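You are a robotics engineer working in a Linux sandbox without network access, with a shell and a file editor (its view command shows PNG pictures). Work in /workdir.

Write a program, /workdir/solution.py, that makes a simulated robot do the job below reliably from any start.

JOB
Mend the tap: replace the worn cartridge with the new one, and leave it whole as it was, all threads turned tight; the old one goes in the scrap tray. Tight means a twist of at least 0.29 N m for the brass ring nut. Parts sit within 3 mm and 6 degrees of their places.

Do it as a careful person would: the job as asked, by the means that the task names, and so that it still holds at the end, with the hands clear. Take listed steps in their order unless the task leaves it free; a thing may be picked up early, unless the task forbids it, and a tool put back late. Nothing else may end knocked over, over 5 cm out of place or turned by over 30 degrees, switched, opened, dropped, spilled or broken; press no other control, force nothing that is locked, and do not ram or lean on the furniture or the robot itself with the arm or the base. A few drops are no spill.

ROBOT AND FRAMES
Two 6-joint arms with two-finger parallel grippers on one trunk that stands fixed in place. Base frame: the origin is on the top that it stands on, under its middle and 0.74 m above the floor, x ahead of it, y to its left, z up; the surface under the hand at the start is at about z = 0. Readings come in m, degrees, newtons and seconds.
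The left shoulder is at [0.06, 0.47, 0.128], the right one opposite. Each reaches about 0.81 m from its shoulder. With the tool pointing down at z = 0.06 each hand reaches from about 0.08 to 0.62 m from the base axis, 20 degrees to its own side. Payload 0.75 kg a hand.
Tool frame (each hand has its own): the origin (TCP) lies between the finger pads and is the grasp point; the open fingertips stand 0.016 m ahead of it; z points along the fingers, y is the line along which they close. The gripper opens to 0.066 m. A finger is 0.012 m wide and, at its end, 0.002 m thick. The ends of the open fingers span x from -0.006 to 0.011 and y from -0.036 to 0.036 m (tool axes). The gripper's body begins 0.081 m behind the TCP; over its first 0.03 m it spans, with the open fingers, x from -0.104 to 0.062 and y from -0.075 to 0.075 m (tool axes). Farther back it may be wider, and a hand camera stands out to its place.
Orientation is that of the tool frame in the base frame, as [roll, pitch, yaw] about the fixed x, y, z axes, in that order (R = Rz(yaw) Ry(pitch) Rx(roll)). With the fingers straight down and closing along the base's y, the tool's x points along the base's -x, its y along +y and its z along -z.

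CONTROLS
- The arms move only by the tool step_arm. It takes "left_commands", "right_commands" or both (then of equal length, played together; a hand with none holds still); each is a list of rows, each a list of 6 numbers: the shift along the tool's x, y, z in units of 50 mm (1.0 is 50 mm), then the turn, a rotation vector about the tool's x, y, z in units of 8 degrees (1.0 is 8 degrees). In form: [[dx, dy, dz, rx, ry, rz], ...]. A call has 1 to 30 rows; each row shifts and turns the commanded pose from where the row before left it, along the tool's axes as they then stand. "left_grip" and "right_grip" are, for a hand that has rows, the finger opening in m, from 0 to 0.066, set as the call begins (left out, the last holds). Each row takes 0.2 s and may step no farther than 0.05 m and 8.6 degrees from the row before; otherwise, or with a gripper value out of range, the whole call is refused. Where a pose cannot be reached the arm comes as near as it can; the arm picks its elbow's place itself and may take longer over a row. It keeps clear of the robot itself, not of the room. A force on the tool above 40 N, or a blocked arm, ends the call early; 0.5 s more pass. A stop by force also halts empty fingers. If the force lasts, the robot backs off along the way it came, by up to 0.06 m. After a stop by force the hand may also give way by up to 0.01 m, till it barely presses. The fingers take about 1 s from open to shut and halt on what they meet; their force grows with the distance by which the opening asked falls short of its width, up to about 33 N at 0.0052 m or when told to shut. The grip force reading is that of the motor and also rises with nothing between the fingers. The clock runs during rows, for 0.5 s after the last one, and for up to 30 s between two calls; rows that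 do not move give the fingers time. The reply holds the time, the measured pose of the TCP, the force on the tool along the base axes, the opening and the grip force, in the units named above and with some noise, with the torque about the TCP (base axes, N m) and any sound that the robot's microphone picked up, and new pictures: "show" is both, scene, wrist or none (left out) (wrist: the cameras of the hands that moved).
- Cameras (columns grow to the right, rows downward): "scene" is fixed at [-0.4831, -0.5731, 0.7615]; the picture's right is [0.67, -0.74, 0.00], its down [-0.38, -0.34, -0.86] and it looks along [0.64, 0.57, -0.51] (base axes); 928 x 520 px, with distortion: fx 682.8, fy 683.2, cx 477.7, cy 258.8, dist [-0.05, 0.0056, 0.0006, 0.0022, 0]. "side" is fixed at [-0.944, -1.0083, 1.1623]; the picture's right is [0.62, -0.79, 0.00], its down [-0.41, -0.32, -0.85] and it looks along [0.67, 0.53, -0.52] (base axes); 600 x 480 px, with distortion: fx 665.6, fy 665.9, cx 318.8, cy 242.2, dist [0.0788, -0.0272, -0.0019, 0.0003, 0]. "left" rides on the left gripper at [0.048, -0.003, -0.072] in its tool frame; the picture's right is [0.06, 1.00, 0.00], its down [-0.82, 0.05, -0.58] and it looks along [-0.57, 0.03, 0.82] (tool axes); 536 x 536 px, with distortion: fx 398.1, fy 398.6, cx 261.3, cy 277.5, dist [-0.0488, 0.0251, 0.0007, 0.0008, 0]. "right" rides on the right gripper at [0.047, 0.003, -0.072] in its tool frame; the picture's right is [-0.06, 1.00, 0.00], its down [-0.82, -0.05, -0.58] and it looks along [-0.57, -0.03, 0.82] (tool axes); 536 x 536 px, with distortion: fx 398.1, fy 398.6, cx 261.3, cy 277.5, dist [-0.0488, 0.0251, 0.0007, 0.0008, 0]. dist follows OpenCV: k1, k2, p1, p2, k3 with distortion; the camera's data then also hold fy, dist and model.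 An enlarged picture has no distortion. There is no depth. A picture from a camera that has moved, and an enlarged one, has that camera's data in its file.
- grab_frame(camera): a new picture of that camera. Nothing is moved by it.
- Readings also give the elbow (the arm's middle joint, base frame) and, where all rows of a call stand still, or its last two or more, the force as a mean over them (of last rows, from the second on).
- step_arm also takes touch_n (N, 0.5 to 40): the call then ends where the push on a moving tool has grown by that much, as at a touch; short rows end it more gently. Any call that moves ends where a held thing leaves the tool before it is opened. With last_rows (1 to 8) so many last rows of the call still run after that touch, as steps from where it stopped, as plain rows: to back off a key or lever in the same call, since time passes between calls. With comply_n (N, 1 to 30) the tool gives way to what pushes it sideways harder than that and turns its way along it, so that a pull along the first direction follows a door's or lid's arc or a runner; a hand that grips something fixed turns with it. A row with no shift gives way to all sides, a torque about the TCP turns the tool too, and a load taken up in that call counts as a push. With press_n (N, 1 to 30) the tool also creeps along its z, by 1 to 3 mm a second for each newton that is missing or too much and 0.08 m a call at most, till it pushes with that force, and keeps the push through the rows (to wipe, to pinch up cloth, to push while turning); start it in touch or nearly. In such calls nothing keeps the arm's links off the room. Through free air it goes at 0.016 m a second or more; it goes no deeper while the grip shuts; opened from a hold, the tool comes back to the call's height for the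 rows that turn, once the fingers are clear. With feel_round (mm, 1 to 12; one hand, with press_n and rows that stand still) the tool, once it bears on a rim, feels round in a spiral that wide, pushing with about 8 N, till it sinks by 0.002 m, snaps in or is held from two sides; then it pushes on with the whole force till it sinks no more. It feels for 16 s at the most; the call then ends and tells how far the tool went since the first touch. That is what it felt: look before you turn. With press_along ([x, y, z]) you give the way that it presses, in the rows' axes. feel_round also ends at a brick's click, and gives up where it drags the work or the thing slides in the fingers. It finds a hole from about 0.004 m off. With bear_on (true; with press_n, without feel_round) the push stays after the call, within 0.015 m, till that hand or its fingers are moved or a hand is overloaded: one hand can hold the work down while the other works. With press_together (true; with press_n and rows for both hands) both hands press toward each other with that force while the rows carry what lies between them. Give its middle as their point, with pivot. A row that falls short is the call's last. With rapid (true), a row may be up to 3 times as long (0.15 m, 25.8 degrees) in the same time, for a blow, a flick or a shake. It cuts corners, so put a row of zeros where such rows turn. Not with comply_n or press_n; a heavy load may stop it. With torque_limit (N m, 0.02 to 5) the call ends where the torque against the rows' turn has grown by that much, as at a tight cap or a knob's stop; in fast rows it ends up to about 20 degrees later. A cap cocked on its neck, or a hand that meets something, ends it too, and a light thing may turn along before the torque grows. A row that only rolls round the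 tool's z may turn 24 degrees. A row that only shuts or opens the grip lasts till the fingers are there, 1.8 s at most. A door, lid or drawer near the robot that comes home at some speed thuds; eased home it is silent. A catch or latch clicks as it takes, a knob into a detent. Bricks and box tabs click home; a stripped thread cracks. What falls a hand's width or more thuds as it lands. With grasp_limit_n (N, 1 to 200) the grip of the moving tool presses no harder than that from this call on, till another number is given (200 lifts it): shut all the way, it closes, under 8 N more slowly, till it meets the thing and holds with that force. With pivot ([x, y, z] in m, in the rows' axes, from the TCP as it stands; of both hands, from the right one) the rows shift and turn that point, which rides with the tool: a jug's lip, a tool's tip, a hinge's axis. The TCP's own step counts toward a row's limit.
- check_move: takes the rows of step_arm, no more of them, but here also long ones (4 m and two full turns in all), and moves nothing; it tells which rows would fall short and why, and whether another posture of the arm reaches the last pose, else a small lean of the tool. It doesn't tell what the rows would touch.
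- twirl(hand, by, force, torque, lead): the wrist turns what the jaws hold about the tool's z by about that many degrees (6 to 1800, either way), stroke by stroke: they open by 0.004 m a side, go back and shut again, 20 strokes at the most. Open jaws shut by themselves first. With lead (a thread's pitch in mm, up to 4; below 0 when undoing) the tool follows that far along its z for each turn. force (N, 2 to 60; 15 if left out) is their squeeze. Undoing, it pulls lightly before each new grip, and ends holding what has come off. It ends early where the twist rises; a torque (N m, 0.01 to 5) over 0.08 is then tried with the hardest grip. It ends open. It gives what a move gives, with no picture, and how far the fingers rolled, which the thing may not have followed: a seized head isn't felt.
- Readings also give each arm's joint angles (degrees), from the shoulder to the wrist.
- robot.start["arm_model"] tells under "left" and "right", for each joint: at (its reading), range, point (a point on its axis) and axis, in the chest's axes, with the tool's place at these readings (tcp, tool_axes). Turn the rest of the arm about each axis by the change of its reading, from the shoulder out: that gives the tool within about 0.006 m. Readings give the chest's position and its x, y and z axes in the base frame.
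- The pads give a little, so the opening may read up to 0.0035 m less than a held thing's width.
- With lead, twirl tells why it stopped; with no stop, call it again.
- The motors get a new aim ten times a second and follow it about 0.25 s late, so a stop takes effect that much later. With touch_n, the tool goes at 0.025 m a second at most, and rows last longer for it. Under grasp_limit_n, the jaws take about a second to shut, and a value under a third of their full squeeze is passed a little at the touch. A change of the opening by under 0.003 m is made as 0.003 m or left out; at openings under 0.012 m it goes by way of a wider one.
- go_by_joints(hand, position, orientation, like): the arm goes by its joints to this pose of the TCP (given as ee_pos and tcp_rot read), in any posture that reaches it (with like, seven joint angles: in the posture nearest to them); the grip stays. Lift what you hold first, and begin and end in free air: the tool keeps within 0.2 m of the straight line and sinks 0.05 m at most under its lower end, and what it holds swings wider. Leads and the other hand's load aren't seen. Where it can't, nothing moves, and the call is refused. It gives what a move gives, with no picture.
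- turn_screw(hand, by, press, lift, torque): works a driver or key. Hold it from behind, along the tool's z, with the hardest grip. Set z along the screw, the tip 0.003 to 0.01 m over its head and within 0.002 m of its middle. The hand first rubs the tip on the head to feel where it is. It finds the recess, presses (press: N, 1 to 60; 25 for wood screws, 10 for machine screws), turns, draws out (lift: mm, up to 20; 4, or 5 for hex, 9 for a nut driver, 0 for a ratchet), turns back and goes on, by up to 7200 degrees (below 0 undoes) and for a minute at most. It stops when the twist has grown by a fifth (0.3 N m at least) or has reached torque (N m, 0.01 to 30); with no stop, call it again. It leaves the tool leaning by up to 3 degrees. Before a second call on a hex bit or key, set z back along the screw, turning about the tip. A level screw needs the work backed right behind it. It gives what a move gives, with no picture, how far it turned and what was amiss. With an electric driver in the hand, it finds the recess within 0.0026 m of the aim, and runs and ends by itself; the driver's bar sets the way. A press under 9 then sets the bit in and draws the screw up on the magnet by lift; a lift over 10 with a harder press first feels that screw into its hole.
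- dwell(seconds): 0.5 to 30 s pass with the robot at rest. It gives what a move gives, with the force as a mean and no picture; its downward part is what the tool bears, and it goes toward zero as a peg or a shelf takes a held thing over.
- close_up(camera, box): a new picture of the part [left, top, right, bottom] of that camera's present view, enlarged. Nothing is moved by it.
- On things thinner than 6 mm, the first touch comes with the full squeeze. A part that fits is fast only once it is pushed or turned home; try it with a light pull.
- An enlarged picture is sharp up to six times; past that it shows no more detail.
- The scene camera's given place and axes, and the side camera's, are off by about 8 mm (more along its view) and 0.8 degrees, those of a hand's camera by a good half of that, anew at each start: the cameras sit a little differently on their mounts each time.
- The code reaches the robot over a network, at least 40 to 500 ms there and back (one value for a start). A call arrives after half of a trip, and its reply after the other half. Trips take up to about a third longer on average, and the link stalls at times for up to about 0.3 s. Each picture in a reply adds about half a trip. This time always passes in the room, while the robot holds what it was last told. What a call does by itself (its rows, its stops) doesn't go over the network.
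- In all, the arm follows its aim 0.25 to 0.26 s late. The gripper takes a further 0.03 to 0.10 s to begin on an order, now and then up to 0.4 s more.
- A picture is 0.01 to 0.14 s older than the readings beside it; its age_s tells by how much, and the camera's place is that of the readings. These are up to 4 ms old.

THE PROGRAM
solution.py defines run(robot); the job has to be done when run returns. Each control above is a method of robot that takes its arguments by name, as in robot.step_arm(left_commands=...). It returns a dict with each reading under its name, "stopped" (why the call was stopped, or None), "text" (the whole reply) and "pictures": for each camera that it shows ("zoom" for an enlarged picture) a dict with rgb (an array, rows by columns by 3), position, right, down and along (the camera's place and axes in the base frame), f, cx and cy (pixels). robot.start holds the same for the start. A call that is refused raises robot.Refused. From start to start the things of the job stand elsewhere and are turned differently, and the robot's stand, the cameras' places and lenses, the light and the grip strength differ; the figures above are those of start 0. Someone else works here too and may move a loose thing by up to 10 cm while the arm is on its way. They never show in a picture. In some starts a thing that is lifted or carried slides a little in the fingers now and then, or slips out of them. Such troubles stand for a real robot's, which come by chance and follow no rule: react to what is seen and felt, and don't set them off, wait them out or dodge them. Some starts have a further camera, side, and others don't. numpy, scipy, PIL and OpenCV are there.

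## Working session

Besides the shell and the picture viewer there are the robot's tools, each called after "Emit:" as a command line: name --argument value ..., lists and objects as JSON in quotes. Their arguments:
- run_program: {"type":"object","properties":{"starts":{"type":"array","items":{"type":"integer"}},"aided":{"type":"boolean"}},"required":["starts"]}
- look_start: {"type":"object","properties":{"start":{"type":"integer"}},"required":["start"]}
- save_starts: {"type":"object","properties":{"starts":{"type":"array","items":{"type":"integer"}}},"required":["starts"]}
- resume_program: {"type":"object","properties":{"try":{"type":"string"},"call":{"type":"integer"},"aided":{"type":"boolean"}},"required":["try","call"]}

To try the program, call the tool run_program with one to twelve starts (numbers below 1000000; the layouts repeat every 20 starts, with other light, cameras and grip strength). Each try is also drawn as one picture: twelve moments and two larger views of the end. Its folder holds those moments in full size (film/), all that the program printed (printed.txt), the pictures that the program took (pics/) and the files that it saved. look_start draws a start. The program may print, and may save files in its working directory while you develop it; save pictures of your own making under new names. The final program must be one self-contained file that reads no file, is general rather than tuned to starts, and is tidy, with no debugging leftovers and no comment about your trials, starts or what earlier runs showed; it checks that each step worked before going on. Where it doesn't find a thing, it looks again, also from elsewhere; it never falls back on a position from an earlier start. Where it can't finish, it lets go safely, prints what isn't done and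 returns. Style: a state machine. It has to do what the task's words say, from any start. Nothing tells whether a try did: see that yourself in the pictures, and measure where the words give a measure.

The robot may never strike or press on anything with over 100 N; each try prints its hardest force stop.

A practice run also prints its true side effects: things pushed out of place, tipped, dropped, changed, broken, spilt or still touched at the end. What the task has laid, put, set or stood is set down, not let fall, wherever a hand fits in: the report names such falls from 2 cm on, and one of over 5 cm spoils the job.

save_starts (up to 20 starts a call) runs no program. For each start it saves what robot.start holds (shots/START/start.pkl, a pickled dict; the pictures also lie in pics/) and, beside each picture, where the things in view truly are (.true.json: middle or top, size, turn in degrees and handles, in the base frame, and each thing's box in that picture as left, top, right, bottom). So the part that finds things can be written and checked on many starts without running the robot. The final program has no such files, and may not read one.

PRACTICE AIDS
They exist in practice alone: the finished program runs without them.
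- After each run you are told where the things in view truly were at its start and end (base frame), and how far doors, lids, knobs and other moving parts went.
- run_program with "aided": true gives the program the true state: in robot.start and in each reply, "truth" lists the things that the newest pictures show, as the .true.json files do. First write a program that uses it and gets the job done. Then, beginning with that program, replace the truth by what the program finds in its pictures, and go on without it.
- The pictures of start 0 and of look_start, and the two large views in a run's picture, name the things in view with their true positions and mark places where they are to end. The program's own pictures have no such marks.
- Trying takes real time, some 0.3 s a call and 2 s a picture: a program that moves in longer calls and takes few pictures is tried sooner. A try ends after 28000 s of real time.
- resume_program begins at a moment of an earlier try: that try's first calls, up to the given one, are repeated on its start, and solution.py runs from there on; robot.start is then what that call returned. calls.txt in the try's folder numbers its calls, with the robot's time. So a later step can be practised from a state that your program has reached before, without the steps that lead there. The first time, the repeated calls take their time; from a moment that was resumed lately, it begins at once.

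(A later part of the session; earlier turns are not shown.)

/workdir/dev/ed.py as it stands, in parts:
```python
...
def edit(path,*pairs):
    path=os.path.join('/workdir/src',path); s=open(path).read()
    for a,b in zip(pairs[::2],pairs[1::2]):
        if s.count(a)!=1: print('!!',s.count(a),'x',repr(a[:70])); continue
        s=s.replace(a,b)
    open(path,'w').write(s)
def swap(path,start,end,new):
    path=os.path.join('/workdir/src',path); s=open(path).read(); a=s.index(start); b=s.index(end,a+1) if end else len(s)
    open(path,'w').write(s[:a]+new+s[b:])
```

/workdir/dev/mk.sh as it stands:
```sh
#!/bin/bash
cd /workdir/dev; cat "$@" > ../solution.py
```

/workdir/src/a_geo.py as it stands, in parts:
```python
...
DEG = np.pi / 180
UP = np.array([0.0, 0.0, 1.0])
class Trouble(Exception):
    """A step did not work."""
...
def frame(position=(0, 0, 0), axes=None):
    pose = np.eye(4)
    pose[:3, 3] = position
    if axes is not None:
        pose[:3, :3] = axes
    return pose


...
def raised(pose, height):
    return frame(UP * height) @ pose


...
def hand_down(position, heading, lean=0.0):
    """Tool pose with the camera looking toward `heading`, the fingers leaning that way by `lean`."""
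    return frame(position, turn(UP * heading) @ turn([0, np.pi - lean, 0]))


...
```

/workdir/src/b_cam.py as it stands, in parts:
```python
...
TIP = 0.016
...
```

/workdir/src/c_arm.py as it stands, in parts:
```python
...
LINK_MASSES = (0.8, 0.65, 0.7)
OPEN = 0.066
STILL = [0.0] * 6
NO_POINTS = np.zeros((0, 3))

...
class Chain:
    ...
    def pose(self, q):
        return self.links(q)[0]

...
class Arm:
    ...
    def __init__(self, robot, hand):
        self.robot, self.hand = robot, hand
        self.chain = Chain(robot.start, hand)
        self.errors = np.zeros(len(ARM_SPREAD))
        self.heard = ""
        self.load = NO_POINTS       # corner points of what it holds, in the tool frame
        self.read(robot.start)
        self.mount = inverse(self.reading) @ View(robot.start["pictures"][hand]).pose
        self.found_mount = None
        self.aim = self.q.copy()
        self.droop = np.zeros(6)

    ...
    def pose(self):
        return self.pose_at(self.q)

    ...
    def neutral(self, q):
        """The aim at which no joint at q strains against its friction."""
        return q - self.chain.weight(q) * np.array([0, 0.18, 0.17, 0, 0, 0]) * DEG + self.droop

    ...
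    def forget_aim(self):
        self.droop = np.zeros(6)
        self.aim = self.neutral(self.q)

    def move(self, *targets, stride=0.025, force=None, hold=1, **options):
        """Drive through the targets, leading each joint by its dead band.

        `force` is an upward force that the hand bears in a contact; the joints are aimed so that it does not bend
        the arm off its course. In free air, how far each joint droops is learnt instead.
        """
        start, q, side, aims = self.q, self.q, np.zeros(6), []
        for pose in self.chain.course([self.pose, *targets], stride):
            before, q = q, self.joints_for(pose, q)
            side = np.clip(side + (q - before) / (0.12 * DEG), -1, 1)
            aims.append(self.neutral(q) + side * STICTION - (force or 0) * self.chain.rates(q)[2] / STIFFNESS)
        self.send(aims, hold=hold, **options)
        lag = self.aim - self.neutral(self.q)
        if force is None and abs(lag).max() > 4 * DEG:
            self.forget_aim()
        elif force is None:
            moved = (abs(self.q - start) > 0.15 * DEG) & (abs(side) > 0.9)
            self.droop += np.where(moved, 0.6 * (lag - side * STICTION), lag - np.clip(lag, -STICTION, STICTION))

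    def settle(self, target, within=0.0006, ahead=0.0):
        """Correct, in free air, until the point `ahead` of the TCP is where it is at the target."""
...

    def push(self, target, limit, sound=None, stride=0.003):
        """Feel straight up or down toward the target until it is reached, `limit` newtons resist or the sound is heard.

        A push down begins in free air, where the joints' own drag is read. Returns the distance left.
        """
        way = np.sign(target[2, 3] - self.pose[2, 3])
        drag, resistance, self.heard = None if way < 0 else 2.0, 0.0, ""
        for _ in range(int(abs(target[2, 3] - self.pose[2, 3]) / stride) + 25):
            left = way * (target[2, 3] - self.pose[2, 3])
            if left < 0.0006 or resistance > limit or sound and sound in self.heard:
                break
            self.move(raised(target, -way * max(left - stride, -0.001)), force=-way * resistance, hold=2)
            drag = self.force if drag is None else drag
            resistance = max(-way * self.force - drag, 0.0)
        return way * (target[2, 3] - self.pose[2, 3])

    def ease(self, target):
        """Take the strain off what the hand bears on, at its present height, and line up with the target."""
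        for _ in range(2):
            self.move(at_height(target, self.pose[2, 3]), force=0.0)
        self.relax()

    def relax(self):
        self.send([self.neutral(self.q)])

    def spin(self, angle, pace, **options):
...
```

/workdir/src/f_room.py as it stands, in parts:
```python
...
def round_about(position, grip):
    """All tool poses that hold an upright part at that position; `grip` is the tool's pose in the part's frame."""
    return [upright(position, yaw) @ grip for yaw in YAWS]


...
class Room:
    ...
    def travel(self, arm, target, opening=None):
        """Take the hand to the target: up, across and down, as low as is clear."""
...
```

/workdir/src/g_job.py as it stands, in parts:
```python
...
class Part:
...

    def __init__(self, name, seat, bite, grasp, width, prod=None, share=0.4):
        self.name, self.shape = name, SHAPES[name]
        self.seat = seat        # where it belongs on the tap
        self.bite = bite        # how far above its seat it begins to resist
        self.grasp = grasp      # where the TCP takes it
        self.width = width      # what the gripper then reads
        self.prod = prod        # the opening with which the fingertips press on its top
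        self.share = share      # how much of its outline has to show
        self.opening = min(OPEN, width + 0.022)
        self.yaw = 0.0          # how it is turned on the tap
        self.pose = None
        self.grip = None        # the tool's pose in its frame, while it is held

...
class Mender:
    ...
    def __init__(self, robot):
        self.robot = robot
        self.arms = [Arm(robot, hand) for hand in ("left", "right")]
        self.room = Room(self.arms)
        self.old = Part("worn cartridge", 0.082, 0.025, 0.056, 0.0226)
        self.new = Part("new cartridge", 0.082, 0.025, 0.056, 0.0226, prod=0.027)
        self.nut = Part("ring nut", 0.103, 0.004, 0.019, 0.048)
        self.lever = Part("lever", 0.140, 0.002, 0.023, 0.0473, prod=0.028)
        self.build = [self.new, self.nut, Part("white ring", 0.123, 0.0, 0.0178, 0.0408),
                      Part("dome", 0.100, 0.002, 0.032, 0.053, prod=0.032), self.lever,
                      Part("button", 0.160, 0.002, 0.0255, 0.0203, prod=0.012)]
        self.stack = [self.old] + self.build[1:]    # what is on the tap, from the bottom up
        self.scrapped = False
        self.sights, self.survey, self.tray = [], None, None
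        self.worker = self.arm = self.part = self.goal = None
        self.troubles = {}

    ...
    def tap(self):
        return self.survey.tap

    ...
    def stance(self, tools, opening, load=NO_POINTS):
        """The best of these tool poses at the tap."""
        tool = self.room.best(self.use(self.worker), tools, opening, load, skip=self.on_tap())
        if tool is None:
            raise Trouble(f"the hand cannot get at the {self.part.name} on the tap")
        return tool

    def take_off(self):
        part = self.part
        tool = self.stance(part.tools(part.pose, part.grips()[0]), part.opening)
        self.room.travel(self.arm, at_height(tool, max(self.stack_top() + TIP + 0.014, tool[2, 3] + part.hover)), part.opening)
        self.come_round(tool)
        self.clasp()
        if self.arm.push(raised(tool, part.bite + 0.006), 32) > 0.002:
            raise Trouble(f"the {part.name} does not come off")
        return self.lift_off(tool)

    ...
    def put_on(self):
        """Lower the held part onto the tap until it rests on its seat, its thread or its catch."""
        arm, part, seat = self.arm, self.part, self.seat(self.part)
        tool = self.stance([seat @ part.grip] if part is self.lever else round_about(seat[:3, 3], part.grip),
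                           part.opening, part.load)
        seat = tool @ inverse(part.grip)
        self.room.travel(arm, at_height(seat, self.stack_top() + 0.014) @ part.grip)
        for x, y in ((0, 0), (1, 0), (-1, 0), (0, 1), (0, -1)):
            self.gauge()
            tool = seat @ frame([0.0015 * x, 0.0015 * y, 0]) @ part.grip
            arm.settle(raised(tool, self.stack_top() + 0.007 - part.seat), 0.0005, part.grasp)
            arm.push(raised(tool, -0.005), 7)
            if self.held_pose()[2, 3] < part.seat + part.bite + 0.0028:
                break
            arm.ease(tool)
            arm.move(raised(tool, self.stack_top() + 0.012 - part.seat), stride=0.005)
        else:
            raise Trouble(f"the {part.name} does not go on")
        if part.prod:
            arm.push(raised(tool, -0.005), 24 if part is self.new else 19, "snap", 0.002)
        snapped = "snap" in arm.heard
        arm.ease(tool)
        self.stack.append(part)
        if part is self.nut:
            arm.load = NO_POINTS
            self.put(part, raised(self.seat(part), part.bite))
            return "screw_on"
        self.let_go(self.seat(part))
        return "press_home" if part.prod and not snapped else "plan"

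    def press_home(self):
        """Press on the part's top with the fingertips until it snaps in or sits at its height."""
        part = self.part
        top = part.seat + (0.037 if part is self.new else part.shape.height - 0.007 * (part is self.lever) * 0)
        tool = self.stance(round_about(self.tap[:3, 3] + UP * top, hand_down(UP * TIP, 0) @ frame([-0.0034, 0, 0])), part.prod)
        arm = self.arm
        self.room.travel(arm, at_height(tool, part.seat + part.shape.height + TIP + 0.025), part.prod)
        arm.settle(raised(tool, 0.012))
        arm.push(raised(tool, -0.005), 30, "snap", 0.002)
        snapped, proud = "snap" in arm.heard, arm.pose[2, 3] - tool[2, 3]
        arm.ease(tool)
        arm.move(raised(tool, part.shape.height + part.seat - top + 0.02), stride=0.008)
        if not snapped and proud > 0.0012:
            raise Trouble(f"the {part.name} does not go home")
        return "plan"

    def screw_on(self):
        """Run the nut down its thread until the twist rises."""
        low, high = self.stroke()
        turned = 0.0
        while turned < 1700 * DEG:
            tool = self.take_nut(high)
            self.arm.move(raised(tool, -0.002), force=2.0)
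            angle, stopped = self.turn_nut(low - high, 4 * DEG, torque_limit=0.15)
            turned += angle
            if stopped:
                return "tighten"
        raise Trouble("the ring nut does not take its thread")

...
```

```bash
cd /workdir/src && cat e_survey.py f_room.py z_dev.py mk.sh; cat ../dev/ed.py; ls ../runs | tail -5
```

```text
# ---------------------------------------------------------------- calibration on the tap

def carry_over(pose):
    """The matrix that turns a nudge of frame A into the nudge of a frame that sits at `pose` in A."""
    back = inverse(pose)
    axes, cross = back[:3, :3], np.cross(np.eye(3), back[:3, 3])
    return np.block([[axes, cross @ axes], [np.zeros((3, 3)), axes]])


class Survey:
    """Joint errors, camera mounts and the tap's place, solved together from all sights of the tap."""

    SLACK = spread_of(0.0003, 0.08 * DEG)
    MOUNT_SPREAD = np.r_[[0.0003] * 3, [0.25 * DEG] * 3]
    SIZE = len(ARM_SPREAD) + 6

    def __init__(self, arms, tap):
        self.arms, self.sights = list(arms), []
        self.prior = np.r_[np.zeros(self.SIZE * len(self.arms)), tap[:2, 3], yaw_of(tap)]
        self.scale = np.r_[np.tile(np.r_[ARM_SPREAD, self.MOUNT_SPREAD], len(self.arms)), 0.03, 0.03, 10 * DEG]
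        self.values = self.prior.copy()
        self.spread = np.diag(self.scale ** 2)

    @property
    def tap(self):
        return self.tap_for(self.values)

    @staticmethod
    def tap_for(values):
        return upright([values[-3], values[-2], 0], values[-1])

    def share(self, arm, values):
        first = self.SIZE * self.arms.index(arm)
        return values[first:first + self.SIZE]

    def mount_for(self, arm, values):
        return raised(nudge(self.share(arm, values)[-6:]), TIP) @ raised(arm.found_mount, -TIP)

    def seen_from(self, arm, q, weight, values):
        tool = arm.chain.pose(q + Arm.bend(self.share(arm, values), weight))
        return inverse(tool @ self.mount_for(arm, values)) @ self.tap_for(values)

    def slack(self, arm, seen):
        over = carry_over(arm.mount @ seen)
        return over @ self.SLACK @ over.T

    def doubt(self, arm):
        """The covariance of where the arm's camera should see the tap now."""
        weight = arm.chain.weight(arm.q)
        seen = self.seen_from(arm, arm.q, weight, self.values)
        rates = jacobian(lambda v: step_of(inverse(seen) @ self.seen_from(arm, arm.q, weight, v)),
                         self.values, self.scale * 1e-3)
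        return rates @ self.spread @ rates.T + self.slack(arm, seen)

    def add(self, arm, view, fit):
        seen = inverse(view.pose) @ fit.pose
        doubt = np.linalg.inv(fit.knowledge + np.linalg.inv(spread_of(0.1, 1.0))) + self.slack(arm, seen)
        self.sights.append((arm, arm.q, arm.chain.weight(arm.q), inverse(seen),
                            np.linalg.cholesky(np.linalg.inv(doubt)).T))

        def misses(values):
            return np.concatenate([(values - self.prior) / self.scale] + [
                whiten @ step_of(back @ self.seen_from(who, q, weight, values))
                for who, q, weight, back, whiten in self.sights])

        solution = least_squares(misses, self.values, x_scale=self.scale, loss="soft_l1", f_scale=2.0, max_nfev=8)
        self.values = solution.x
        self.spread = np.linalg.inv(solution.jac.T @ solution.jac)
        for each in self.arms:
            if each.found_mount is not None:
                each.errors, each.mount = self.share(each, self.values)[:-6], self.mount_for(each, self.values)


# ---------------------------------------------------------------- the room: obstacles, free places and ways

SAFE_HEIGHT = 0.32
YAWS = np.arange(24) * 15 * DEG


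def solid(pose, normals, offsets):
    """A convex obstacle as 13 planes (normal and offset); it reaches down to the table."""
    normals = unit(np.array(normals, float)) @ pose[:3, :3].T
    return np.resize(np.c_[normals, offsets + normals @ pose[:3, 3]], (13, 4))


def post(pose, radius, top):
    return solid(pose, [toward(k * np.pi / 6) for k in range(12)] + [UP], [radius] * 12 + [top])


def block(pose, low, high):
    return solid(pose, np.r_[-np.eye(3)[:2], np.eye(3)], [-low[0], -low[1], *high])


def wedge(pose, margin):
    """The standing leaflet."""
    depth, width, height = LEAFLET
    faces = unit(np.array([[-height, 0, depth + LEAFLET_RIDGE], [height, 0, depth - LEAFLET_RIDGE]]))
    return solid(pose, [*faces, [0, 1, 0], [0, -1, 0], UP],
                 np.r_[abs(faces[:, 0]) * depth, width, width, height - margin] + margin)


def hand_points(opening):
    """Points on the fingers, their rail, the camera's bracket and the wrist, in the tool frame."""
    fingers = [(x, side * (opening / 2 + y), TIP - 0.076 * s) for s in np.linspace(0, 1, 7) for side in (-1, 1)
               for x in (-0.003 - 0.028 * s, 0.0094 + 0.015 * s) for y in (0.008 * s, 0.002 + 0.034 * s)]
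    return np.r_[fingers, grid(span(0.035, 0.035), span(0.078, 0.02), (-0.075, -0.13)),
                 grid(np.linspace(-0.115, 0.065, 10), span(0.03, 0.03), (-0.068, -0.15)),
                 grid((0.04, 0.065), span(0.03, 0.03), (-0.058,)), grid((-0.04, 0.04), (-0.04, 0.04), (-0.2,))]


def round_about(position, grip):
    """All tool poses that hold an upright part at that position; `grip` is the tool's pose in the part's frame."""
    return [upright(position, yaw) @ grip for yaw in YAWS]


def vantages(arm, point, distance, back, rolls=(0, -45, 45, -90, 90)):
    """Tool poses from which the camera sees the point; the hand leans where the point is far."""
    return [hand_down(point, arm.chain.bearing(point), lean * DEG) @ upright(0, -roll * DEG) @ frame([back, 0, -distance])
            for lean in (0, 10, 20, 30, 40, 50) for roll in rolls]


class Room:
    """What stands on the table, where the table is bare, and how a hand gets about."""

    CELL = 0.01

    def __init__(self, arms):
        pole = frame(UP * 0.07, turn([0, -19 * DEG, 0]))
        self.solids = {"robot": [post(frame(), 0.056, 0.045), post(frame(), 0.045, 0.095), post(pole, 0.028, 0.6)]}
        for arm in arms:
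            base = at_height(frame(arm.chain.shoulder), 0)
            self.solids["robot"] += [post(base, 0.115, 0.02), post(base, 0.075, 0.17),
                                     block(base, (-0.22, -0.06), (0, 0.06, 0.06))]
        self.cells = grid(np.arange(-0.3, 0.7, self.CELL), span(0.8, self.CELL), (0.0,))
        self.free = np.zeros(len(self.cells))
        self.charted = False

    def set_tap(self, tap):
        self.solids["tap"] = [block(tap, -np.array(PLATE), PLATE), block(tap, *SPOUT), post(tap, 0.028, COLLAR_TOP)]

    def set_part(self, part):
        self.solids[part.name] = [post(part.pose, radius, top) for radius, _, top in part.shape.solids[::2]]
        if isinstance(part.shape, Lever):
            self.solids[part.name].append(block(part.pose, (-0.097, -0.011), (0, 0.011, 0.034)))

    def chart(self, views, tap):
        """Note how far round each cell the table is seen to be bare: of the colour that it has round the tap."""
        bare = np.zeros(len(self.cells), bool)
        near = abs(np.linalg.norm(self.cells - tap[:3, 3], axis=1) - 0.15) < 0.06
        for view in views:
            pixels = view.pixels(self.cells)[:, None]
            shown, colours = view.shows(pixels)[:, 0], view.sample(view.blurred(1.0), pixels)[:, 0] + 5
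            tints = colours / colours.sum(1, keepdims=True)
            if (shown & near).sum() > 200:
                bare |= shown & (np.linalg.norm(tints - np.median(tints[shown & near], 0), axis=1) < 0.05)
        image = bare.reshape(len(np.unique(self.cells[:, 0])), -1).astype(np.uint8)
        self.free = cv2.distanceTransform(image, cv2.DIST_L2, 5).ravel() * self.CELL
        self.charted = True

    def distances(self, points, skip=()):
        """How far each point is from the nearest obstacle."""
        planes = np.array([each for name, solids in self.solids.items() if name not in skip for each in solids])
        return np.min([(points @ each[:, :3].T - each[:, 3]).max(-1) for each in planes], axis=0)

    def clearances(self, arm, tools, opening, load=NO_POINTS, skip=()):
        """The room left round hand, forearm and load at each tool pose."""
        points = np.r_[hand_points(opening), load]
        return self.distances(np.array([np.r_[apply(tool, points), arm.chain.forearm(tool)] for tool in tools]),
                              skip).min(1)

    def best(self, arm, tools, opening, load=NO_POINTS, skip=(), need=0.008, headroom=0.05):
        """The roomiest and plainest of the tool poses that the arm reaches, or None."""
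        tools = [tool for tool in tools if arm.chain.stretch(raised(tool, headroom)) < 0.97]
        if not tools:
            return None
        gaps = self.clearances(arm, tools, opening, load, skip)
        costs = [0.004 * abs(arm.chain.roll(tool)) + 0.04 * lean_of(tool) for tool in tools] - np.minimum(gaps, 0.03)
        return next((tools[i] for i in np.argsort(costs) if gaps[i] > need and arm.reaches(tools[i])), None)

    def places(self, radius, cost, skip=()):
        """Bare places for a part of that radius, the cheapest first."""
        cells = self.cells[self.free > radius + 0.012]
        cells = cells[self.distances(cells, skip) > radius + 0.028]
        return cells[np.argsort([cost(cell) for cell in cells])]

    def travel(self, arm, target, opening=None):
        """Take the hand to the target: up, across and down, as low as is clear."""
        start, load = arm.pose, arm.load
        opening = None if len(load) else opening
        width = max(arm.width, opening or 0)
        need = min(0.02, self.clearances(arm, [start, target], width, load).min() - 0.002)
        level = max(start[2, 3], target[2, 3])
        if not self.charted and apart(start, target) > 0.15:
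            level = max(level, SAFE_HEIGHT)
        heights = np.arange(level, 0.38, 0.02)
        if self.charted:
            heights = np.r_[heights, np.arange(level, min(start[2, 3], target[2, 3]), -0.03)]
        for height in heights:
            route = [arm.chain.drawn_in(at_height(end, height)) for end in (start, target)] + [target]
            if self.clearances(arm, arm.chain.course([start] + route, 0.015), width, load).min() > need:
                arm.move(*route, stride=0.02 if len(load) else 0.03, grip=opening)
                return
        raise Trouble(f"no clear way for the {arm.hand} hand")



# DEV
import pickle, traceback, time as _time
np.set_printoptions(precision=1, suppress=True, linewidth=220)
LOG=open('log.txt','w',buffering=1)
def log(*a): print(*a,file=LOG)
DEV=dict(t=0,truth={},pic=0,M=None,recs=[],n=0)
def _wrap(cls,name,after=None,before=None):
    f=getattr(cls,name)
    def g(self,*a,**k):
        if before: before(self,*a,**k)
        r=f(self,*a,**k)
        if after: after(self,r,*a,**k)
        return r
    setattr(cls,name,g)
def rel(P):
    M=DEV['M']; P=inverse(M.tap)@P if M.survey else P
    return '%s tilt%s hd%.0f'%(P[:3,3]*1e3,P[:2,2]/DEG,heading_of(P)/DEG if P[2,2]<0 else yaw_of(P)/DEG)
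def _read(s,r,reply):
    DEV['t']=reply['time']; s.last=reply
    if reply.get('truth'): DEV['truth']={t['name']:t for t in reply['truth'] if 'centre' in t}
    x=[l for l in reply['text'].split('\n') if not l.startswith(('left','right','chest','time','stops so'))]
    if reply['stopped'] or x: log('    ! t%.0f'%reply['time'],reply['stopped'],x)
_wrap(Arm,'read',_read)
TN={'worn cartridge':'worn cartridge','new cartridge':'new cartridge','ring nut':'brass ring nut','white ring':'white','dome':'chrome dome','lever':'tap lever','button':'red index button'}
def tru(part):
    if part is None: return ''
    return [(t['centre'],t['foot_top_z'][0],t['yaw'],t['tilt']) for n,t in DEV['truth'].items() if TN[part.name] in n]
def _look(s,v):
    DEV['pic']+=1; DEV['view']=v; v.n=DEV['pic']
    p=DEV['frame']['pictures'][s.hand]; M=DEV['M']
    if DEV['frame'].get('truth'): DEV['truth']={t['name']:t for t in DEV['frame']['truth'] if 'centre' in t}
    DEV['recs'].append(dict(n=v.n,t=DEV['t'],state=DEV.get('state'),part=M.part and M.part.name,hand=s.hand,pics={'p':dict({k:x for k,x in p.items() if k!='rgb'},png=cv2.imencode('.png',p['rgb'][:,:,::-1])[1])},tool=s.pose,mount=s.mount,width=s.width,tap=M.survey and M.tap,truth=DEV['frame'].get('truth'),grip=M.part and M.part.grip,pose=M.part and M.part.pose,q=s.q))
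_wrap(Arm,'look',_look)
def _fit(s,r,view,outline,expected,*a,**k):
    if not hasattr(view,'n'): return
    DEV['recs'][view.n-1].setdefault('fits',[]).append((s.pose,s.share))
    log('    fit#%d %.2f d%s at'%(view.n,s.share,step_of(inverse(expected)@s.pose)*[1e3,1e3,1e3,57,57,57]),rel(s.pose),tru(DEV['M'].part))
_wrap(Fit,'__init__',_fit)
def _move(s,r,*a,**k):
    if k.get('force') is not None: log('      step',rel(s.pose),'load %.1f F %.1f w%.1f'%(k['force'],s.force,s.width*1e3))
_wrap(Arm,'move',_move)
_wrap(Arm,'push',lambda s,r,t,*a,**k:log('    push to %.1f'%(t[2,3]*1e3),a,'left %.1f'%(r*1e3),rel(s.pose),'F %.1f'%s.force))
_wrap(Arm,'settle',lambda s,r,t,*a,**k:log('    settle',rel(s.pose),'miss',(s.pose-t)[:3,3]*1e3))
_wrap(Arm,'grip',lambda s,r,o:log('    grip %.0f -> %.1f'%(o*1e3,s.width*1e3),s.last[s.hand+'_gripper_force']))
_wrap(Arm,'spin',lambda s,r,a,*x,**k:log('    spin %.1f'%(a/DEG),r,'T %.2f'%s.twist,rel(s.pose)))
_wrap(Room,'travel',lambda s,r,arm,t,*a,**k:log('    travel',arm.hand,rel(arm.pose),'t%.0f'%DEV['t']))
def _fn(name,fmt):
    f=globals()[name]
    def g(*a,**k):
        r=f(*a,**k); log('    '+name,fmt(r)); return r
    globals()[name]=g
_fn('find_leaflet',lambda r:(r[0][:2,3]*1e3,round(yaw_of(r[0])/DEG-90),round(r[1],2)))
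_fn('find_tray',lambda r:(round(r[0],2),r[1][:2,3]*1e3,round(yaw_of(r[1])/DEG)))
_fn('tap_under',lambda r:(round(r[0],2),r[1][:2,3]*1e3,round(yaw_of(r[1])/DEG)))
_fn('find_mount',lambda r:None if r is None else r[:3,3]*1e3)
_wrap(Arm,'forget_aim',before=lambda s:log('    FORGET',(s.aim-s.neutral(s.q))/DEG,s.q/DEG))
_wrap(Mender,'sight_tap',lambda s,r,*a:log('  sight',s.arm.hand,a,'%.1f'%(r*1e3),s.tap[:2,3]*1e3,'%.1f'%(yaw_of(s.tap)/DEG)))
def _state(name):
    def before(s,*a):
        DEV['state']=name
        if name!='plan': log('== %s %s t%.0f cpu%.0f'%(name,s.part.name if s.part else '',DEV['t'],_time.process_time()))
    _wrap(Mender,name,before=before)
for _n in 'look_round find_tap calibrate take_stock plan take_off unscrew pick_up lay_down put_on press_home screw_on tighten recover inspect give_up'.split(): _state(_n)
_wrap(Mender,'after',before=lambda s,st,tr:log('TROUBLE',st,tr,'t%.0f'%DEV['t']))
_wrap(Mender,'take_stock',lambda s,r:log('  lever yaw %.1f'%(s.lever.yaw/DEG),'errors',[a.errors/DEG for a in s.arms]))
class _Robot:
    def __init__(s,r): s.r=r
    def __getattr__(s,n): return getattr(s.r,n)
    def grab_frame(s,**k): DEV['frame']=s.r.grab_frame(**k); return DEV['frame']
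def run(robot):
    robot=_Robot(robot)
    M=DEV['M']=Mender.__new__(Mender); M.survey=None
    try:
        M.__init__(robot); M.run()
    except Exception:
        log(traceback.format_exc()); print('CRASH',traceback.format_exc()[-600:])
    pickle.dump(DEV['recs'],open('rec.pkl','wb'))
    pickle.dump(dict(cells=M.room.cells,free=M.room.free,solids=M.room.solids),open('room.pkl','wb'))
#!/bin/bash
cd /workdir/src; cat [a-y]_*.py > ../solution.py; [ "$1" = final ] || cat z_dev.py >> ../solution.py; python3 -m py_compile ../solution.py; wc -l ../solution.py
import os
def edit(path,*pairs):
    path=os.path.join('/workdir/src',path); s=open(path).read()
    for a,b in zip(pairs[::2],pairs[1::2]):
        if s.count(a)!=1: print('!!',s.count(a),'x',repr(a[:70])); continue
        s=s.replace(a,b)
    open(path,'w').write(s)
def swap(path,start,end,new):
    path=os.path.join('/workdir/src',path); s=open(path).read(); a=s.index(start); b=s.index(end,a+1) if end else len(s)
    open(path,'w').write(s[:a]+new+s[b:])
013_start0
014_start0
015_start0
016_start0
017_start0
```

```bash
cd /workdir/runs/017_start0 && grep -n "==" log.txt | tail -12; awk '/== put_on/{f=1} f' log.txt | cut -c1-200 | head -120; tail -5 calls.txt; wc -l calls.txt
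```

```text
186:== lay_down white ring t270 cpu17
197:== unscrew ring nut t287 cpu17
240:== lay_down ring nut t413 cpu18
251:== take_off worn cartridge t436 cpu18
275:== lay_down worn cartridge t473 cpu18
287:== pick_up worn cartridge t491 cpu19
297:== lay_down worn cartridge t523 cpu19
312:== pick_up new cartridge t547 cpu20
322:== put_on new cartridge t572 cpu20
376:== press_home new cartridge t645 cpu21
408:== recover new cartridge t685 cpu21
409:== give_up new cartridge t685 cpu21
== put_on new cartridge t572 cpu20
    travel left [ -1.1  -1.3 183.7] tilt[-0.  0.] hd-60 t576
    fit#54 0.66 d[-0.1  0.  -0.3  0.1  0.3 -0. ] at [ -1.2  -1.1 127.1] tilt[-0.   0.1] hd-60 [([0.268, 0.15, 0.165], 0.128, 87.0, 0)]
    settle [  0.4  -0.4 174.7] tilt[-0.  0.] hd-59 miss [ 0.3 -0.1  0.2]
      step [  0.9  -1.  173. ] tilt[ 0.2 -0.2] hd-59 load 0.0 F 1.9 w22.6
      step [  0.8  -0.7 170.8] tilt[ 0.2 -0.3] hd-59 load 0.0 F 1.9 w22.6
      step [  0.7  -0.4 167.3] tilt[0.  0.2] hd-59 load 0.0 F 0.4 w22.6
      step [  0.1  -0.6 165.5] tilt[-0.1 -0. ] hd-59 load 0.0 F 1.5 w22.6
      step [  0.8  -1.  162.5] tilt[ 0.2 -0.2] hd-59 load 0.0 F 1.4 w22.6
      step [  0.8  -0.9 162.3] tilt[ 0.2 -0.2] hd-59 load 0.0 F 9.1 w22.6
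    push to 133.5 (7,) left 28.8 [  0.8  -0.9 162.3] tilt[ 0.2 -0.2] hd-59 F 9.1
      step [  0.8  -1.  162.3] tilt[ 0.2 -0.2] hd-59 load 0.0 F 8.8 w22.6
      step [  0.8  -1.  162.3] tilt[ 0.2 -0.2] hd-59 load 0.0 F 8.5 w22.6
      step [  0.8  -0.9 162.3] tilt[ 0.3 -0.3] hd-59 load 0.0 F 8.4 w22.6
      step [  0.8  -1.  162.4] tilt[ 0.3 -0.3] hd-59 load 0.0 F 4.6 w22.6
      step [  0.8  -0.9 162.3] tilt[ 0.3 -0.3] hd-59 load 0.0 F 5.4 w22.6
      step [  0.8  -0.9 162.3] tilt[ 0.3 -0.3] hd-59 load 0.0 F 5.9 w22.6
      step [  0.8  -0.9 162.3] tilt[ 0.2 -0.2] hd-59 load 0.0 F 5.6 w22.6
      step [  0.8  -0.9 162.3] tilt[ 0.2 -0.2] hd-59 load 0.0 F 4.4 w22.6
      step [  0.8  -0.9 162.3] tilt[ 0.2 -0.2] hd-59 load 0.0 F 4.5 w22.6
      step [  0.8  -0.9 162.3] tilt[ 0.2 -0.2] hd-59 load 0.0 F 4.7 w22.6
      step [  0.8  -0.9 162.3] tilt[ 0.2 -0.2] hd-59 load 0.0 F 5.0 w22.6
      step [  0.8  -0.9 162.3] tilt[ 0.2 -0.2] hd-59 load 0.0 F 4.8 w22.6
      step [  0.8  -0.9 162.3] tilt[ 0.2 -0.2] hd-59 load 0.0 F 4.8 w22.6
      step [  0.8  -0.9 162.3] tilt[ 0.2 -0.2] hd-59 load 0.0 F 4.5 w22.6
      step [  0.8  -0.9 162.3] tilt[ 0.2 -0.2] hd-59 load 0.0 F 4.9 w22.6
      step [  0.8  -0.9 162.3] tilt[ 0.2 -0.2] hd-59 load 0.0 F 4.8 w22.6
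      step [  0.8  -0.9 162.3] tilt[ 0.2 -0.2] hd-59 load 0.0 F 4.8 w22.6
      step [  0.8  -0.9 162.3] tilt[ 0.2 -0.2] hd-59 load 0.0 F 5.0 w22.6
      step [  0.8  -0.9 162.3] tilt[ 0.1 -0.1] hd-59 load 0.0 F 5.1 w22.6
      step [  0.8  -1.  162.2] tilt[ 0.1 -0.1] hd-59 load 0.0 F 5.4 w22.6
      step [  0.8  -1.  162.2] tilt[ 0.1 -0.1] hd-59 load 0.0 F 5.9 w22.6
      step [  0.8  -1.  162.2] tilt[ 0.2 -0.2] hd-59 load 0.0 F 5.6 w22.6
      step [  0.8  -0.9 162.2] tilt[ 0.2 -0.2] hd-59 load 0.0 F 9.6 w22.6
      step [  0.8  -0.9 162.2] tilt[ 0.2 -0.2] hd-59 load 0.8 F 8.2 w22.6
      step [  0.8  -0.9 162.2] tilt[ 0.2 -0.2] hd-59 load 0.0 F 6.2 w22.6
      step [  0.8  -0.9 162.2] tilt[ 0.2 -0.2] hd-59 load 0.0 F 6.0 w22.6
      step [  0.8  -0.9 162.2] tilt[ 0.2 -0.2] hd-59 load 0.0 F 5.8 w22.6
      step [  0.8  -0.9 162.2] tilt[ 0.2 -0.2] hd-59 load 0.0 F 6.0 w22.6
      step [  0.8  -0.9 162.2] tilt[ 0.2 -0.2] hd-59 load 0.0 F 6.0 w22.6
      step [  0.8  -0.9 162.2] tilt[ 0.2 -0.2] hd-59 load 0.0 F 6.1 w22.6
      step [  0.8  -0.9 162.2] tilt[ 0.2 -0.2] hd-59 load 0.0 F 5.8 w22.6
      step [  0.8  -0.9 162.1] tilt[ 0.2 -0.2] hd-59 load 0.0 F 5.8 w22.6
      step [  0.8  -0.8 162.1] tilt[ 0.2 -0.2] hd-59 load 0.0 F 5.7 w22.6
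      step [  0.7  -0.8 162.1] tilt[ 0.2 -0.2] hd-59 load 0.0 F 5.5 w22.6
      step [  0.7  -0.8 162.1] tilt[ 0.2 -0.2] hd-59 load 0.0 F 5.7 w22.6
      step [  0.7  -0.8 162.1] tilt[ 0.2 -0.2] hd-59 load 0.0 F 5.5 w22.6
      step [  0.7  -0.8 162.1] tilt[ 0.2 -0.2] hd-59 load 0.0 F 4.9 w22.6
      step [  0.7  -0.8 162.1] tilt[ 0.2 -0.1] hd-59 load 0.0 F 4.7 w22.6
      step [  0.7  -0.8 162.1] tilt[ 0.2 -0.2] hd-59 load 0.0 F 7.5 w22.6
    push to 133.5 (24, 'snap', 0.002) left 28.6 [  0.7  -0.8 162.1] tilt[ 0.2 -0.2] hd-59 F 7.5
      step [  0.9  -1.1 162.1] tilt[-0. -0.] hd-59 load 0.0 F -1.1 w22.6
      step [  0.9  -1.  162. ] tilt[ 0.1 -0.1] hd-59 load 0.0 F -0.4 w22.6
    grip 45 -> 44.5 0.0
== press_home new cartridge t645 cpu21
    travel left [  2.3  -3.8 198.7] tilt[-0.  0.] hd-59 t646
    settle [  2.   -3.4 146.9] tilt[ 0.  -0.1] hd-59 miss [ 0.2 -0.5 -0.1]
      step [  2.1  -3.6 146.5] tilt[ 0.1 -0.2] hd-59 load 0.0 F 15.4 w27.6
      step [  2.1  -3.6 145.6] tilt[ 0.1 -0.2] hd-59 load 0.0 F 15.8 w27.6
      step [  2.2  -3.4 144.1] tilt[ 0.2 -0.2] hd-59 load 0.4 F 15.3 w27.6
      step [  2.   -3.4 143.2] tilt[ 0.1 -0.2] hd-59 load 0.0 F 14.9 w27.6
      step [  2.   -3.5 142.2] tilt[ 0.1 -0.2] hd-59 load 0.0 F 15.1 w27.6
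      step [  2.2  -3.7 140.5] tilt[-0.1 -0.1] hd-59 load 0.0 F 15.1 w27.6
      step [  2.1  -3.5 140.3] tilt[ 0.1 -0.3] hd-59 load 0.0 F 12.3 w27.6
      step [  1.8  -3.3 139.4] tilt[ 0.2 -0.2] hd-59 load 0.0 F 15.1 w27.6
      step [  1.9  -3.4 138.7] tilt[ 0.1 -0.2] hd-59 load 0.0 F 14.3 w27.6
      step [  1.7  -3.3 136.6] tilt[0.  0.1] hd-59 load 0.0 F 14.5 w27.6
      step [  1.9  -3.3 136.2] tilt[ 0.2 -0.2] hd-59 load 0.0 F 14.2 w27.6
      step [  2.   -3.4 135.3] tilt[ 0.2 -0.2] hd-59 load 0.0 F 14.0 w27.6
      step [  2.   -3.5 134.8] tilt[ 0.2 -0.2] hd-59 load 0.0 F 15.3 w27.6
      step [  1.9  -3.4 134.8] tilt[ 0.2 -0.2] hd-59 load 0.0 F 19.0 w27.6
      step [  1.9  -3.4 134.9] tilt[ 0.2 -0.2] hd-59 load 3.5 F 20.8 w27.6
      step [  1.9  -3.4 135. ] tilt[ 0.2 -0.2] hd-59 load 5.4 F 24.9 w27.6
      step [  1.9  -3.4 135. ] tilt[ 0.2 -0.2] hd-59 load 9.5 F 25.6 w27.6
      step [  1.9  -3.4 135. ] tilt[ 0.2 -0.2] hd-59 load 10.2 F 27.1 w27.6
      step [  1.9  -3.4 135. ] tilt[ 0.2 -0.2] hd-59 load 11.6 F 30.9 w27.6
      step [  2.   -3.4 135.1] tilt[ 0.2 -0.2] hd-59 load 15.4 F 28.9 w27.6
      step [  1.9  -3.4 135.1] tilt[ 0.2 -0.2] hd-59 load 13.5 F 27.2 w27.6
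      step [  1.9  -3.4 135.1] tilt[ 0.1 -0.3] hd-59 load 11.8 F 27.9 w27.6
      step [  2.   -3.4 135. ] tilt[ 0.2 -0.2] hd-59 load 12.4 F 28.1 w27.6
      step [  2.   -3.4 135. ] tilt[ 0.2 -0.2] hd-59 load 12.7 F 28.9 w27.3
      step [  2.   -3.4 135. ] tilt[ 0.2 -0.2] hd-59 load 13.5 F 30.9 w27.6
      step [  2.   -3.4 135. ] tilt[ 0.2 -0.2] hd-59 load 15.5 F 36.5 w27.6
    ! t685 stopped in row 3 (left hand): the force on the tool passed its limit at 40 N (the readings are from after the stop); the commanded pose is now the measured one ['stopped in row 3 (left hand
    FORGET [-0.1  2.1  1.4  0.2 -0.2 -0.1] [57.4  8.6 97.1 -4.3 76.2  5.5]
TROUBLE press_home the left arm was stopped: stopped in row 3 (left hand): the force on the tool passed its limit at 40 N (the readings are from after the stop); the commanded pose is now the measured
== recover new cartridge t685 cpu21
== give_up new cartridge t685 cpu21
402 680.1 s step_arm
403 681.4 s step_arm
404 682.7 s step_arm
405 683.9 s step_arm
406 685.1 s step_arm
406 calls.txt
```

```bash
cd /workdir/src && PYTHONPATH=/workdir/dev python3 - <<'E'
from ed import *
swap('c_arm.py','    def push(self','    def ease(','''    def push(self, target, limit, sound=None, stride=0.003):
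        """Feel straight up or down to the target; ends early at the sound, or held up by `limit` newtons.

        The first step down after free air tells how much of the force reading is the joints' own drag.
        Returns the distance left.
        """
        def left():
            return way * (target[2, 3] - self.pose[2, 3])

        way = np.sign(target[2, 3] - self.pose[2, 3])
        self.heard, effort = "", 0.0 if self.drag is None else max(-way * self.force - self.drag, 0.0)
        for _ in range(int(2 * left() / stride) + 25):
            before = left()
            if before < 0.0006 or sound and sound in self.heard:
                break
            self.move(raised(target, -way * max(before - stride, -0.001)), force=-way * effort, hold=2)
            if self.drag is None:
                self.drag = min(self.force, 8.0) if way < 0 else 3.0
            resistance, stalled = max(-way * self.force - self.drag, 0.0), before - left() < 0.2 * stride
            if stalled and resistance > limit or abs(self.force) > MOST_FORCE:
                break
            effort = min(max(resistance, effort + 1.0 if stalled else 0.0), effort + 6.0)
        return left()

''')
edit('c_arm.py','OPEN = 0.066\n','OPEN = 0.066\nMOST_FORCE = 33.0\n',
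'''        self.heard = ""
        self.load''','''        self.heard, self.drag = "", None
        self.load''',
'''        lag = self.aim - self.neutral(self.q)
        if force is None and abs(lag).max() > 4 * DEG:
            self.forget_aim()
        elif force is None:
''','''        if force is not None:
            return
        self.drag, lag = None, self.aim - self.neutral(self.q)
        if abs(lag).max() > 4 * DEG:
            self.forget_aim()
        else:
''')
swap('g_job.py','    def press_home(','    def screw_on(','''    def press_home(self):
        """Press on the part's top with the fingertips until it snaps in or sits at its height."""
        part = self.part
        prod = hand_down(UP * (part.seat + part.ledge + TIP), 0) @ frame([-0.0034, 0, 0])
        tool = self.stance(round_about(self.tap[:3, 3], prod), part.prod)
        arm, clear = self.arm, raised(tool, part.bite + part.shape.height - part.ledge + 0.012)
        self.room.travel(arm, clear, part.prod)
        arm.settle(raised(tool, part.bite + 0.008))
        arm.push(raised(tool, -0.005), 28, "snap", 0.002)
        snapped, proud = "snap" in arm.heard, arm.pose[2, 3] - tool[2, 3]
        arm.ease(tool)
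        arm.move(clear, stride=0.008)
        if not snapped and proud > 0.0012:
            raise Trouble(f"the {part.name} does not go home")
        return "plan"

''')
edit('g_job.py','''width, prod=None, share=0.4):''','''width, prod=None, ledge=None, share=0.4):''',
'''        self.share = share ''','''        self.ledge = ledge or self.shape.height     # the height of the top on which they press
        self.share = share ''',
'0.0226, prod=0.027)','0.0226, prod=0.027, ledge=0.037)')
E
./mk.sh
```

```text
1793 ../solution.py
```

Emit:
run_program --starts '[0]' --aided true

```text
start 0: the program ran to its end; ended at 619 s after 351 calls; force stops 1, the hardest at 41 N; side effects: hk cartridge is still touched; picture: runs/018_start0/film.png
truly, at the start (base frame, m): new cartridge middle [0.138, 0.089, 0.038], turned 42.0 degrees; chrome dome middle [0.27, 0.15, 0.12], turned -90.0 degrees; tap lever middle [0.233, 0.15, 0.157], turned -90.0 degrees; red index button middle [0.27, 0.15, 0.168], turned -90.0 degrees; scrap tray top [0.293, -0.181, 0.004], turned -101.0 degrees; tap leaflet middle [0.479, 0.342, 0.133], turned -95.0 degrees; scrap tray middle [0.293, -0.181, 0.015], turned -101.0 degrees
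truly, at the end (base frame, m): new cartridge middle [0.27, 0.151, 0.12], turned 87.0 degrees; white limit ring middle [0.213, 0.35, 0.005], turned -75.0 degrees; brass ring nut middle [0.06, 0.217, 0.01], turned 71.0 degrees; chrome dome middle [0.136, 0.269, 0.02], turned 105.0 degrees; tap lever middle [0.281, 0.324, 0.017], turned 152.0 degrees; red index button middle [0.206, 0.261, 0.008], turned 60.0 degrees; worn cartridge middle [0.294, -0.18, 0.042], turned -45.0 degrees; scrap tray top [0.293, -0.181, 0.004], turned -101.0 degrees; tap leaflet middle [0.479, 0.342, 0.133], turned -95.0 degrees; scrap tray middle [0.293, -0.181, 0.015], turned -101.0 degrees
put_on: the left arm was stopped: stopped in row 3 (left hand): the force on the tool passed its limit at 41 N (the readings are from after the stop); the commanded pose is now the measured one
Not done.
```

```bash
cd /workdir/runs/018_start0; awk '/== put_on/{f=1} f' log.txt | cut -c1-160 | head -80
```

```text
== put_on new cartridge t585 cpu23
    travel left [ -0.7  -2.  183.1] tilt[-0.1  0.3] hd-60 t589
    fit#54 0.68 d[-0.   0.  -0.1  0.   0.1  0. ] at [ -1.   -1.7 126.5] tilt[-0.   0.1] hd-60 [([0.269, 0.149, 0.165], 0.127, 87.0, 0)]
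    settle [  0.6  -0.  175.1] tilt[-0.1  0.3] hd-59 miss [0.2 0.4 0.5]
      step [  0.8  -0.9 172.5] tilt[-0.   0.2] hd-59 load 0.0 F 1.1 w22.6
      step [  0.9  -0.8 171.3] tilt[-0.1  0.3] hd-59 load 0.0 F 1.7 w22.6
      step [  0.7  -1.1 168.7] tilt[-0.1  0.1] hd-59 load 0.5 F 1.4 w22.6
      step [  0.4  -0.5 167.4] tilt[-0.2  0.3] hd-59 load 0.3 F 2.2 w22.6
      step [  0.3  -0.3 165. ] tilt[-0.2  0.3] hd-59 load 1.1 F 1.6 w22.6
      step [  0.7  -0.8 162.8] tilt[-0.1  0.2] hd-59 load 0.5 F 6.2 w22.6
      step [  0.8  -0.9 162. ] tilt[-0.1  0.1] hd-59 load 5.1 F 10.0 w22.6
      step [  1.   -0.8 158.9] tilt[-0.   0.1] hd-59 load 8.8 F 10.6 w22.6
      step [  1.   -1.  157.1] tilt[-0.2  0.4] hd-59 load 9.4 F 13.9 w22.6
      step [  0.7  -0.7 156.4] tilt[-0. -0.] hd-59 load 12.8 F 13.9 w22.6
      step [  1.   -0.8 152. ] tilt[-0.2  0.4] hd-59 load 12.7 F 14.5 w22.6
      step [  0.9  -1.  150.2] tilt[-0.1  0.3] hd-59 load 13.3 F 14.5 w22.6
      step [  1.1  -0.7 148.1] tilt[-0.1  0.2] hd-59 load 13.3 F 14.8 w22.6
      step [  1.2  -0.9 144.5] tilt[-0.3  0.5] hd-59 load 13.7 F 15.1 w22.6
      step [  0.7  -0.4 142.6] tilt[-0.1  0.1] hd-59 load 13.9 F 12.8 w22.6
      step [  1.   -0.6 139.5] tilt[-0.1  0.2] hd-59 load 11.7 F 14.7 w22.6
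      step [  1.   -0.5 138.3] tilt[-0.2  0.2] hd-59 load 13.6 F 22.7 w22.6
      step [  0.9  -0.4 137.6] tilt[-0.2  0.2] hd-59 load 19.6 F 29.2 w22.6
      step [  1.1  -0.3 136.4] tilt[-0.   0.1] hd-59 load 25.6 F 30.7 w22.6
    ! t619 stopped in row 3 (left hand): the force on the tool passed its limit at 41 N (the readings are from after the stop); the commanded pose is now the me
    FORGET [ 0.2  2.9  1.7 -0.1  0.1  0.2] [57.3  8.3 97.5 -4.3 76.3  5.5]
TROUBLE put_on the left arm was stopped: stopped in row 3 (left hand): the force on the tool passed its limit at 41 N (the readings are from after the stop); th
== recover new cartridge t619 cpu23
== give_up new cartridge t619 cpu23
```

```bash
cd /workdir/src && PYTHONPATH=/workdir/dev python3 - <<'E'
from ed import *
edit('c_arm.py','MOST_FORCE = 33.0\n','',
'''            if stalled and resistance > limit or abs(self.force) > MOST_FORCE:
                break
            effort = min(max(resistance, effort + 1.0 if stalled else 0.0), effort + 6.0)
''','''            if stalled and max(resistance, effort) >= limit:
                break
            effort = min(max(resistance, effort + 1.0 if stalled else 0.0), limit)
''')
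edit('g_job.py','part.bite + 0.006), 32)','part.bite + 0.006), 25)',
'24 if part is self.new else 19, "snap", 0.002)','18, "snap", 0.002)',
'arm.push(raised(tool, -0.005), 28, "snap", 0.002)','arm.push(raised(tool, -0.005), 27, "snap", 0.002)')
E
./mk.sh
```

```text
1792 ../solution.py
```

Emit:
run_program --starts '[0]' --aided true

```text
start 0: the program ran to its end; ended at 1214 s after 742 calls; force stops 0; side effects: none; picture: runs/019_start0/film.png
truly, at the start (base frame, m): new cartridge middle [0.138, 0.089, 0.038], turned 42.0 degrees; chrome dome middle [0.27, 0.15, 0.12], turned -90.0 degrees; tap lever middle [0.233, 0.15, 0.157], turned -90.0 degrees; red index button middle [0.27, 0.15, 0.168], turned -90.0 degrees; scrap tray top [0.293, -0.181, 0.004], turned -101.0 degrees; tap leaflet middle [0.479, 0.342, 0.133], turned -95.0 degrees; scrap tray middle [0.293, -0.181, 0.015], turned -101.0 degrees
truly, at the end (base frame, m): new cartridge middle [0.27, 0.15, 0.12], turned 87.0 degrees; chrome dome middle [0.27, 0.15, 0.12], turned 62.0 degrees; tap lever middle [0.233, 0.151, 0.157], turned -91.0 degrees; red index button middle [0.27, 0.15, 0.168], turned -90.0 degrees; worn cartridge middle [0.291, -0.183, 0.042], turned -59.0 degrees; scrap tray top [0.293, -0.181, 0.004], turned -101.0 degrees; tap leaflet middle [0.479, 0.342, 0.133], turned -95.0 degrees; scrap tray middle [0.293, -0.181, 0.015], turned -101.0 degrees
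The tap is mended and the worn cartridge is in the scrap tray.
```

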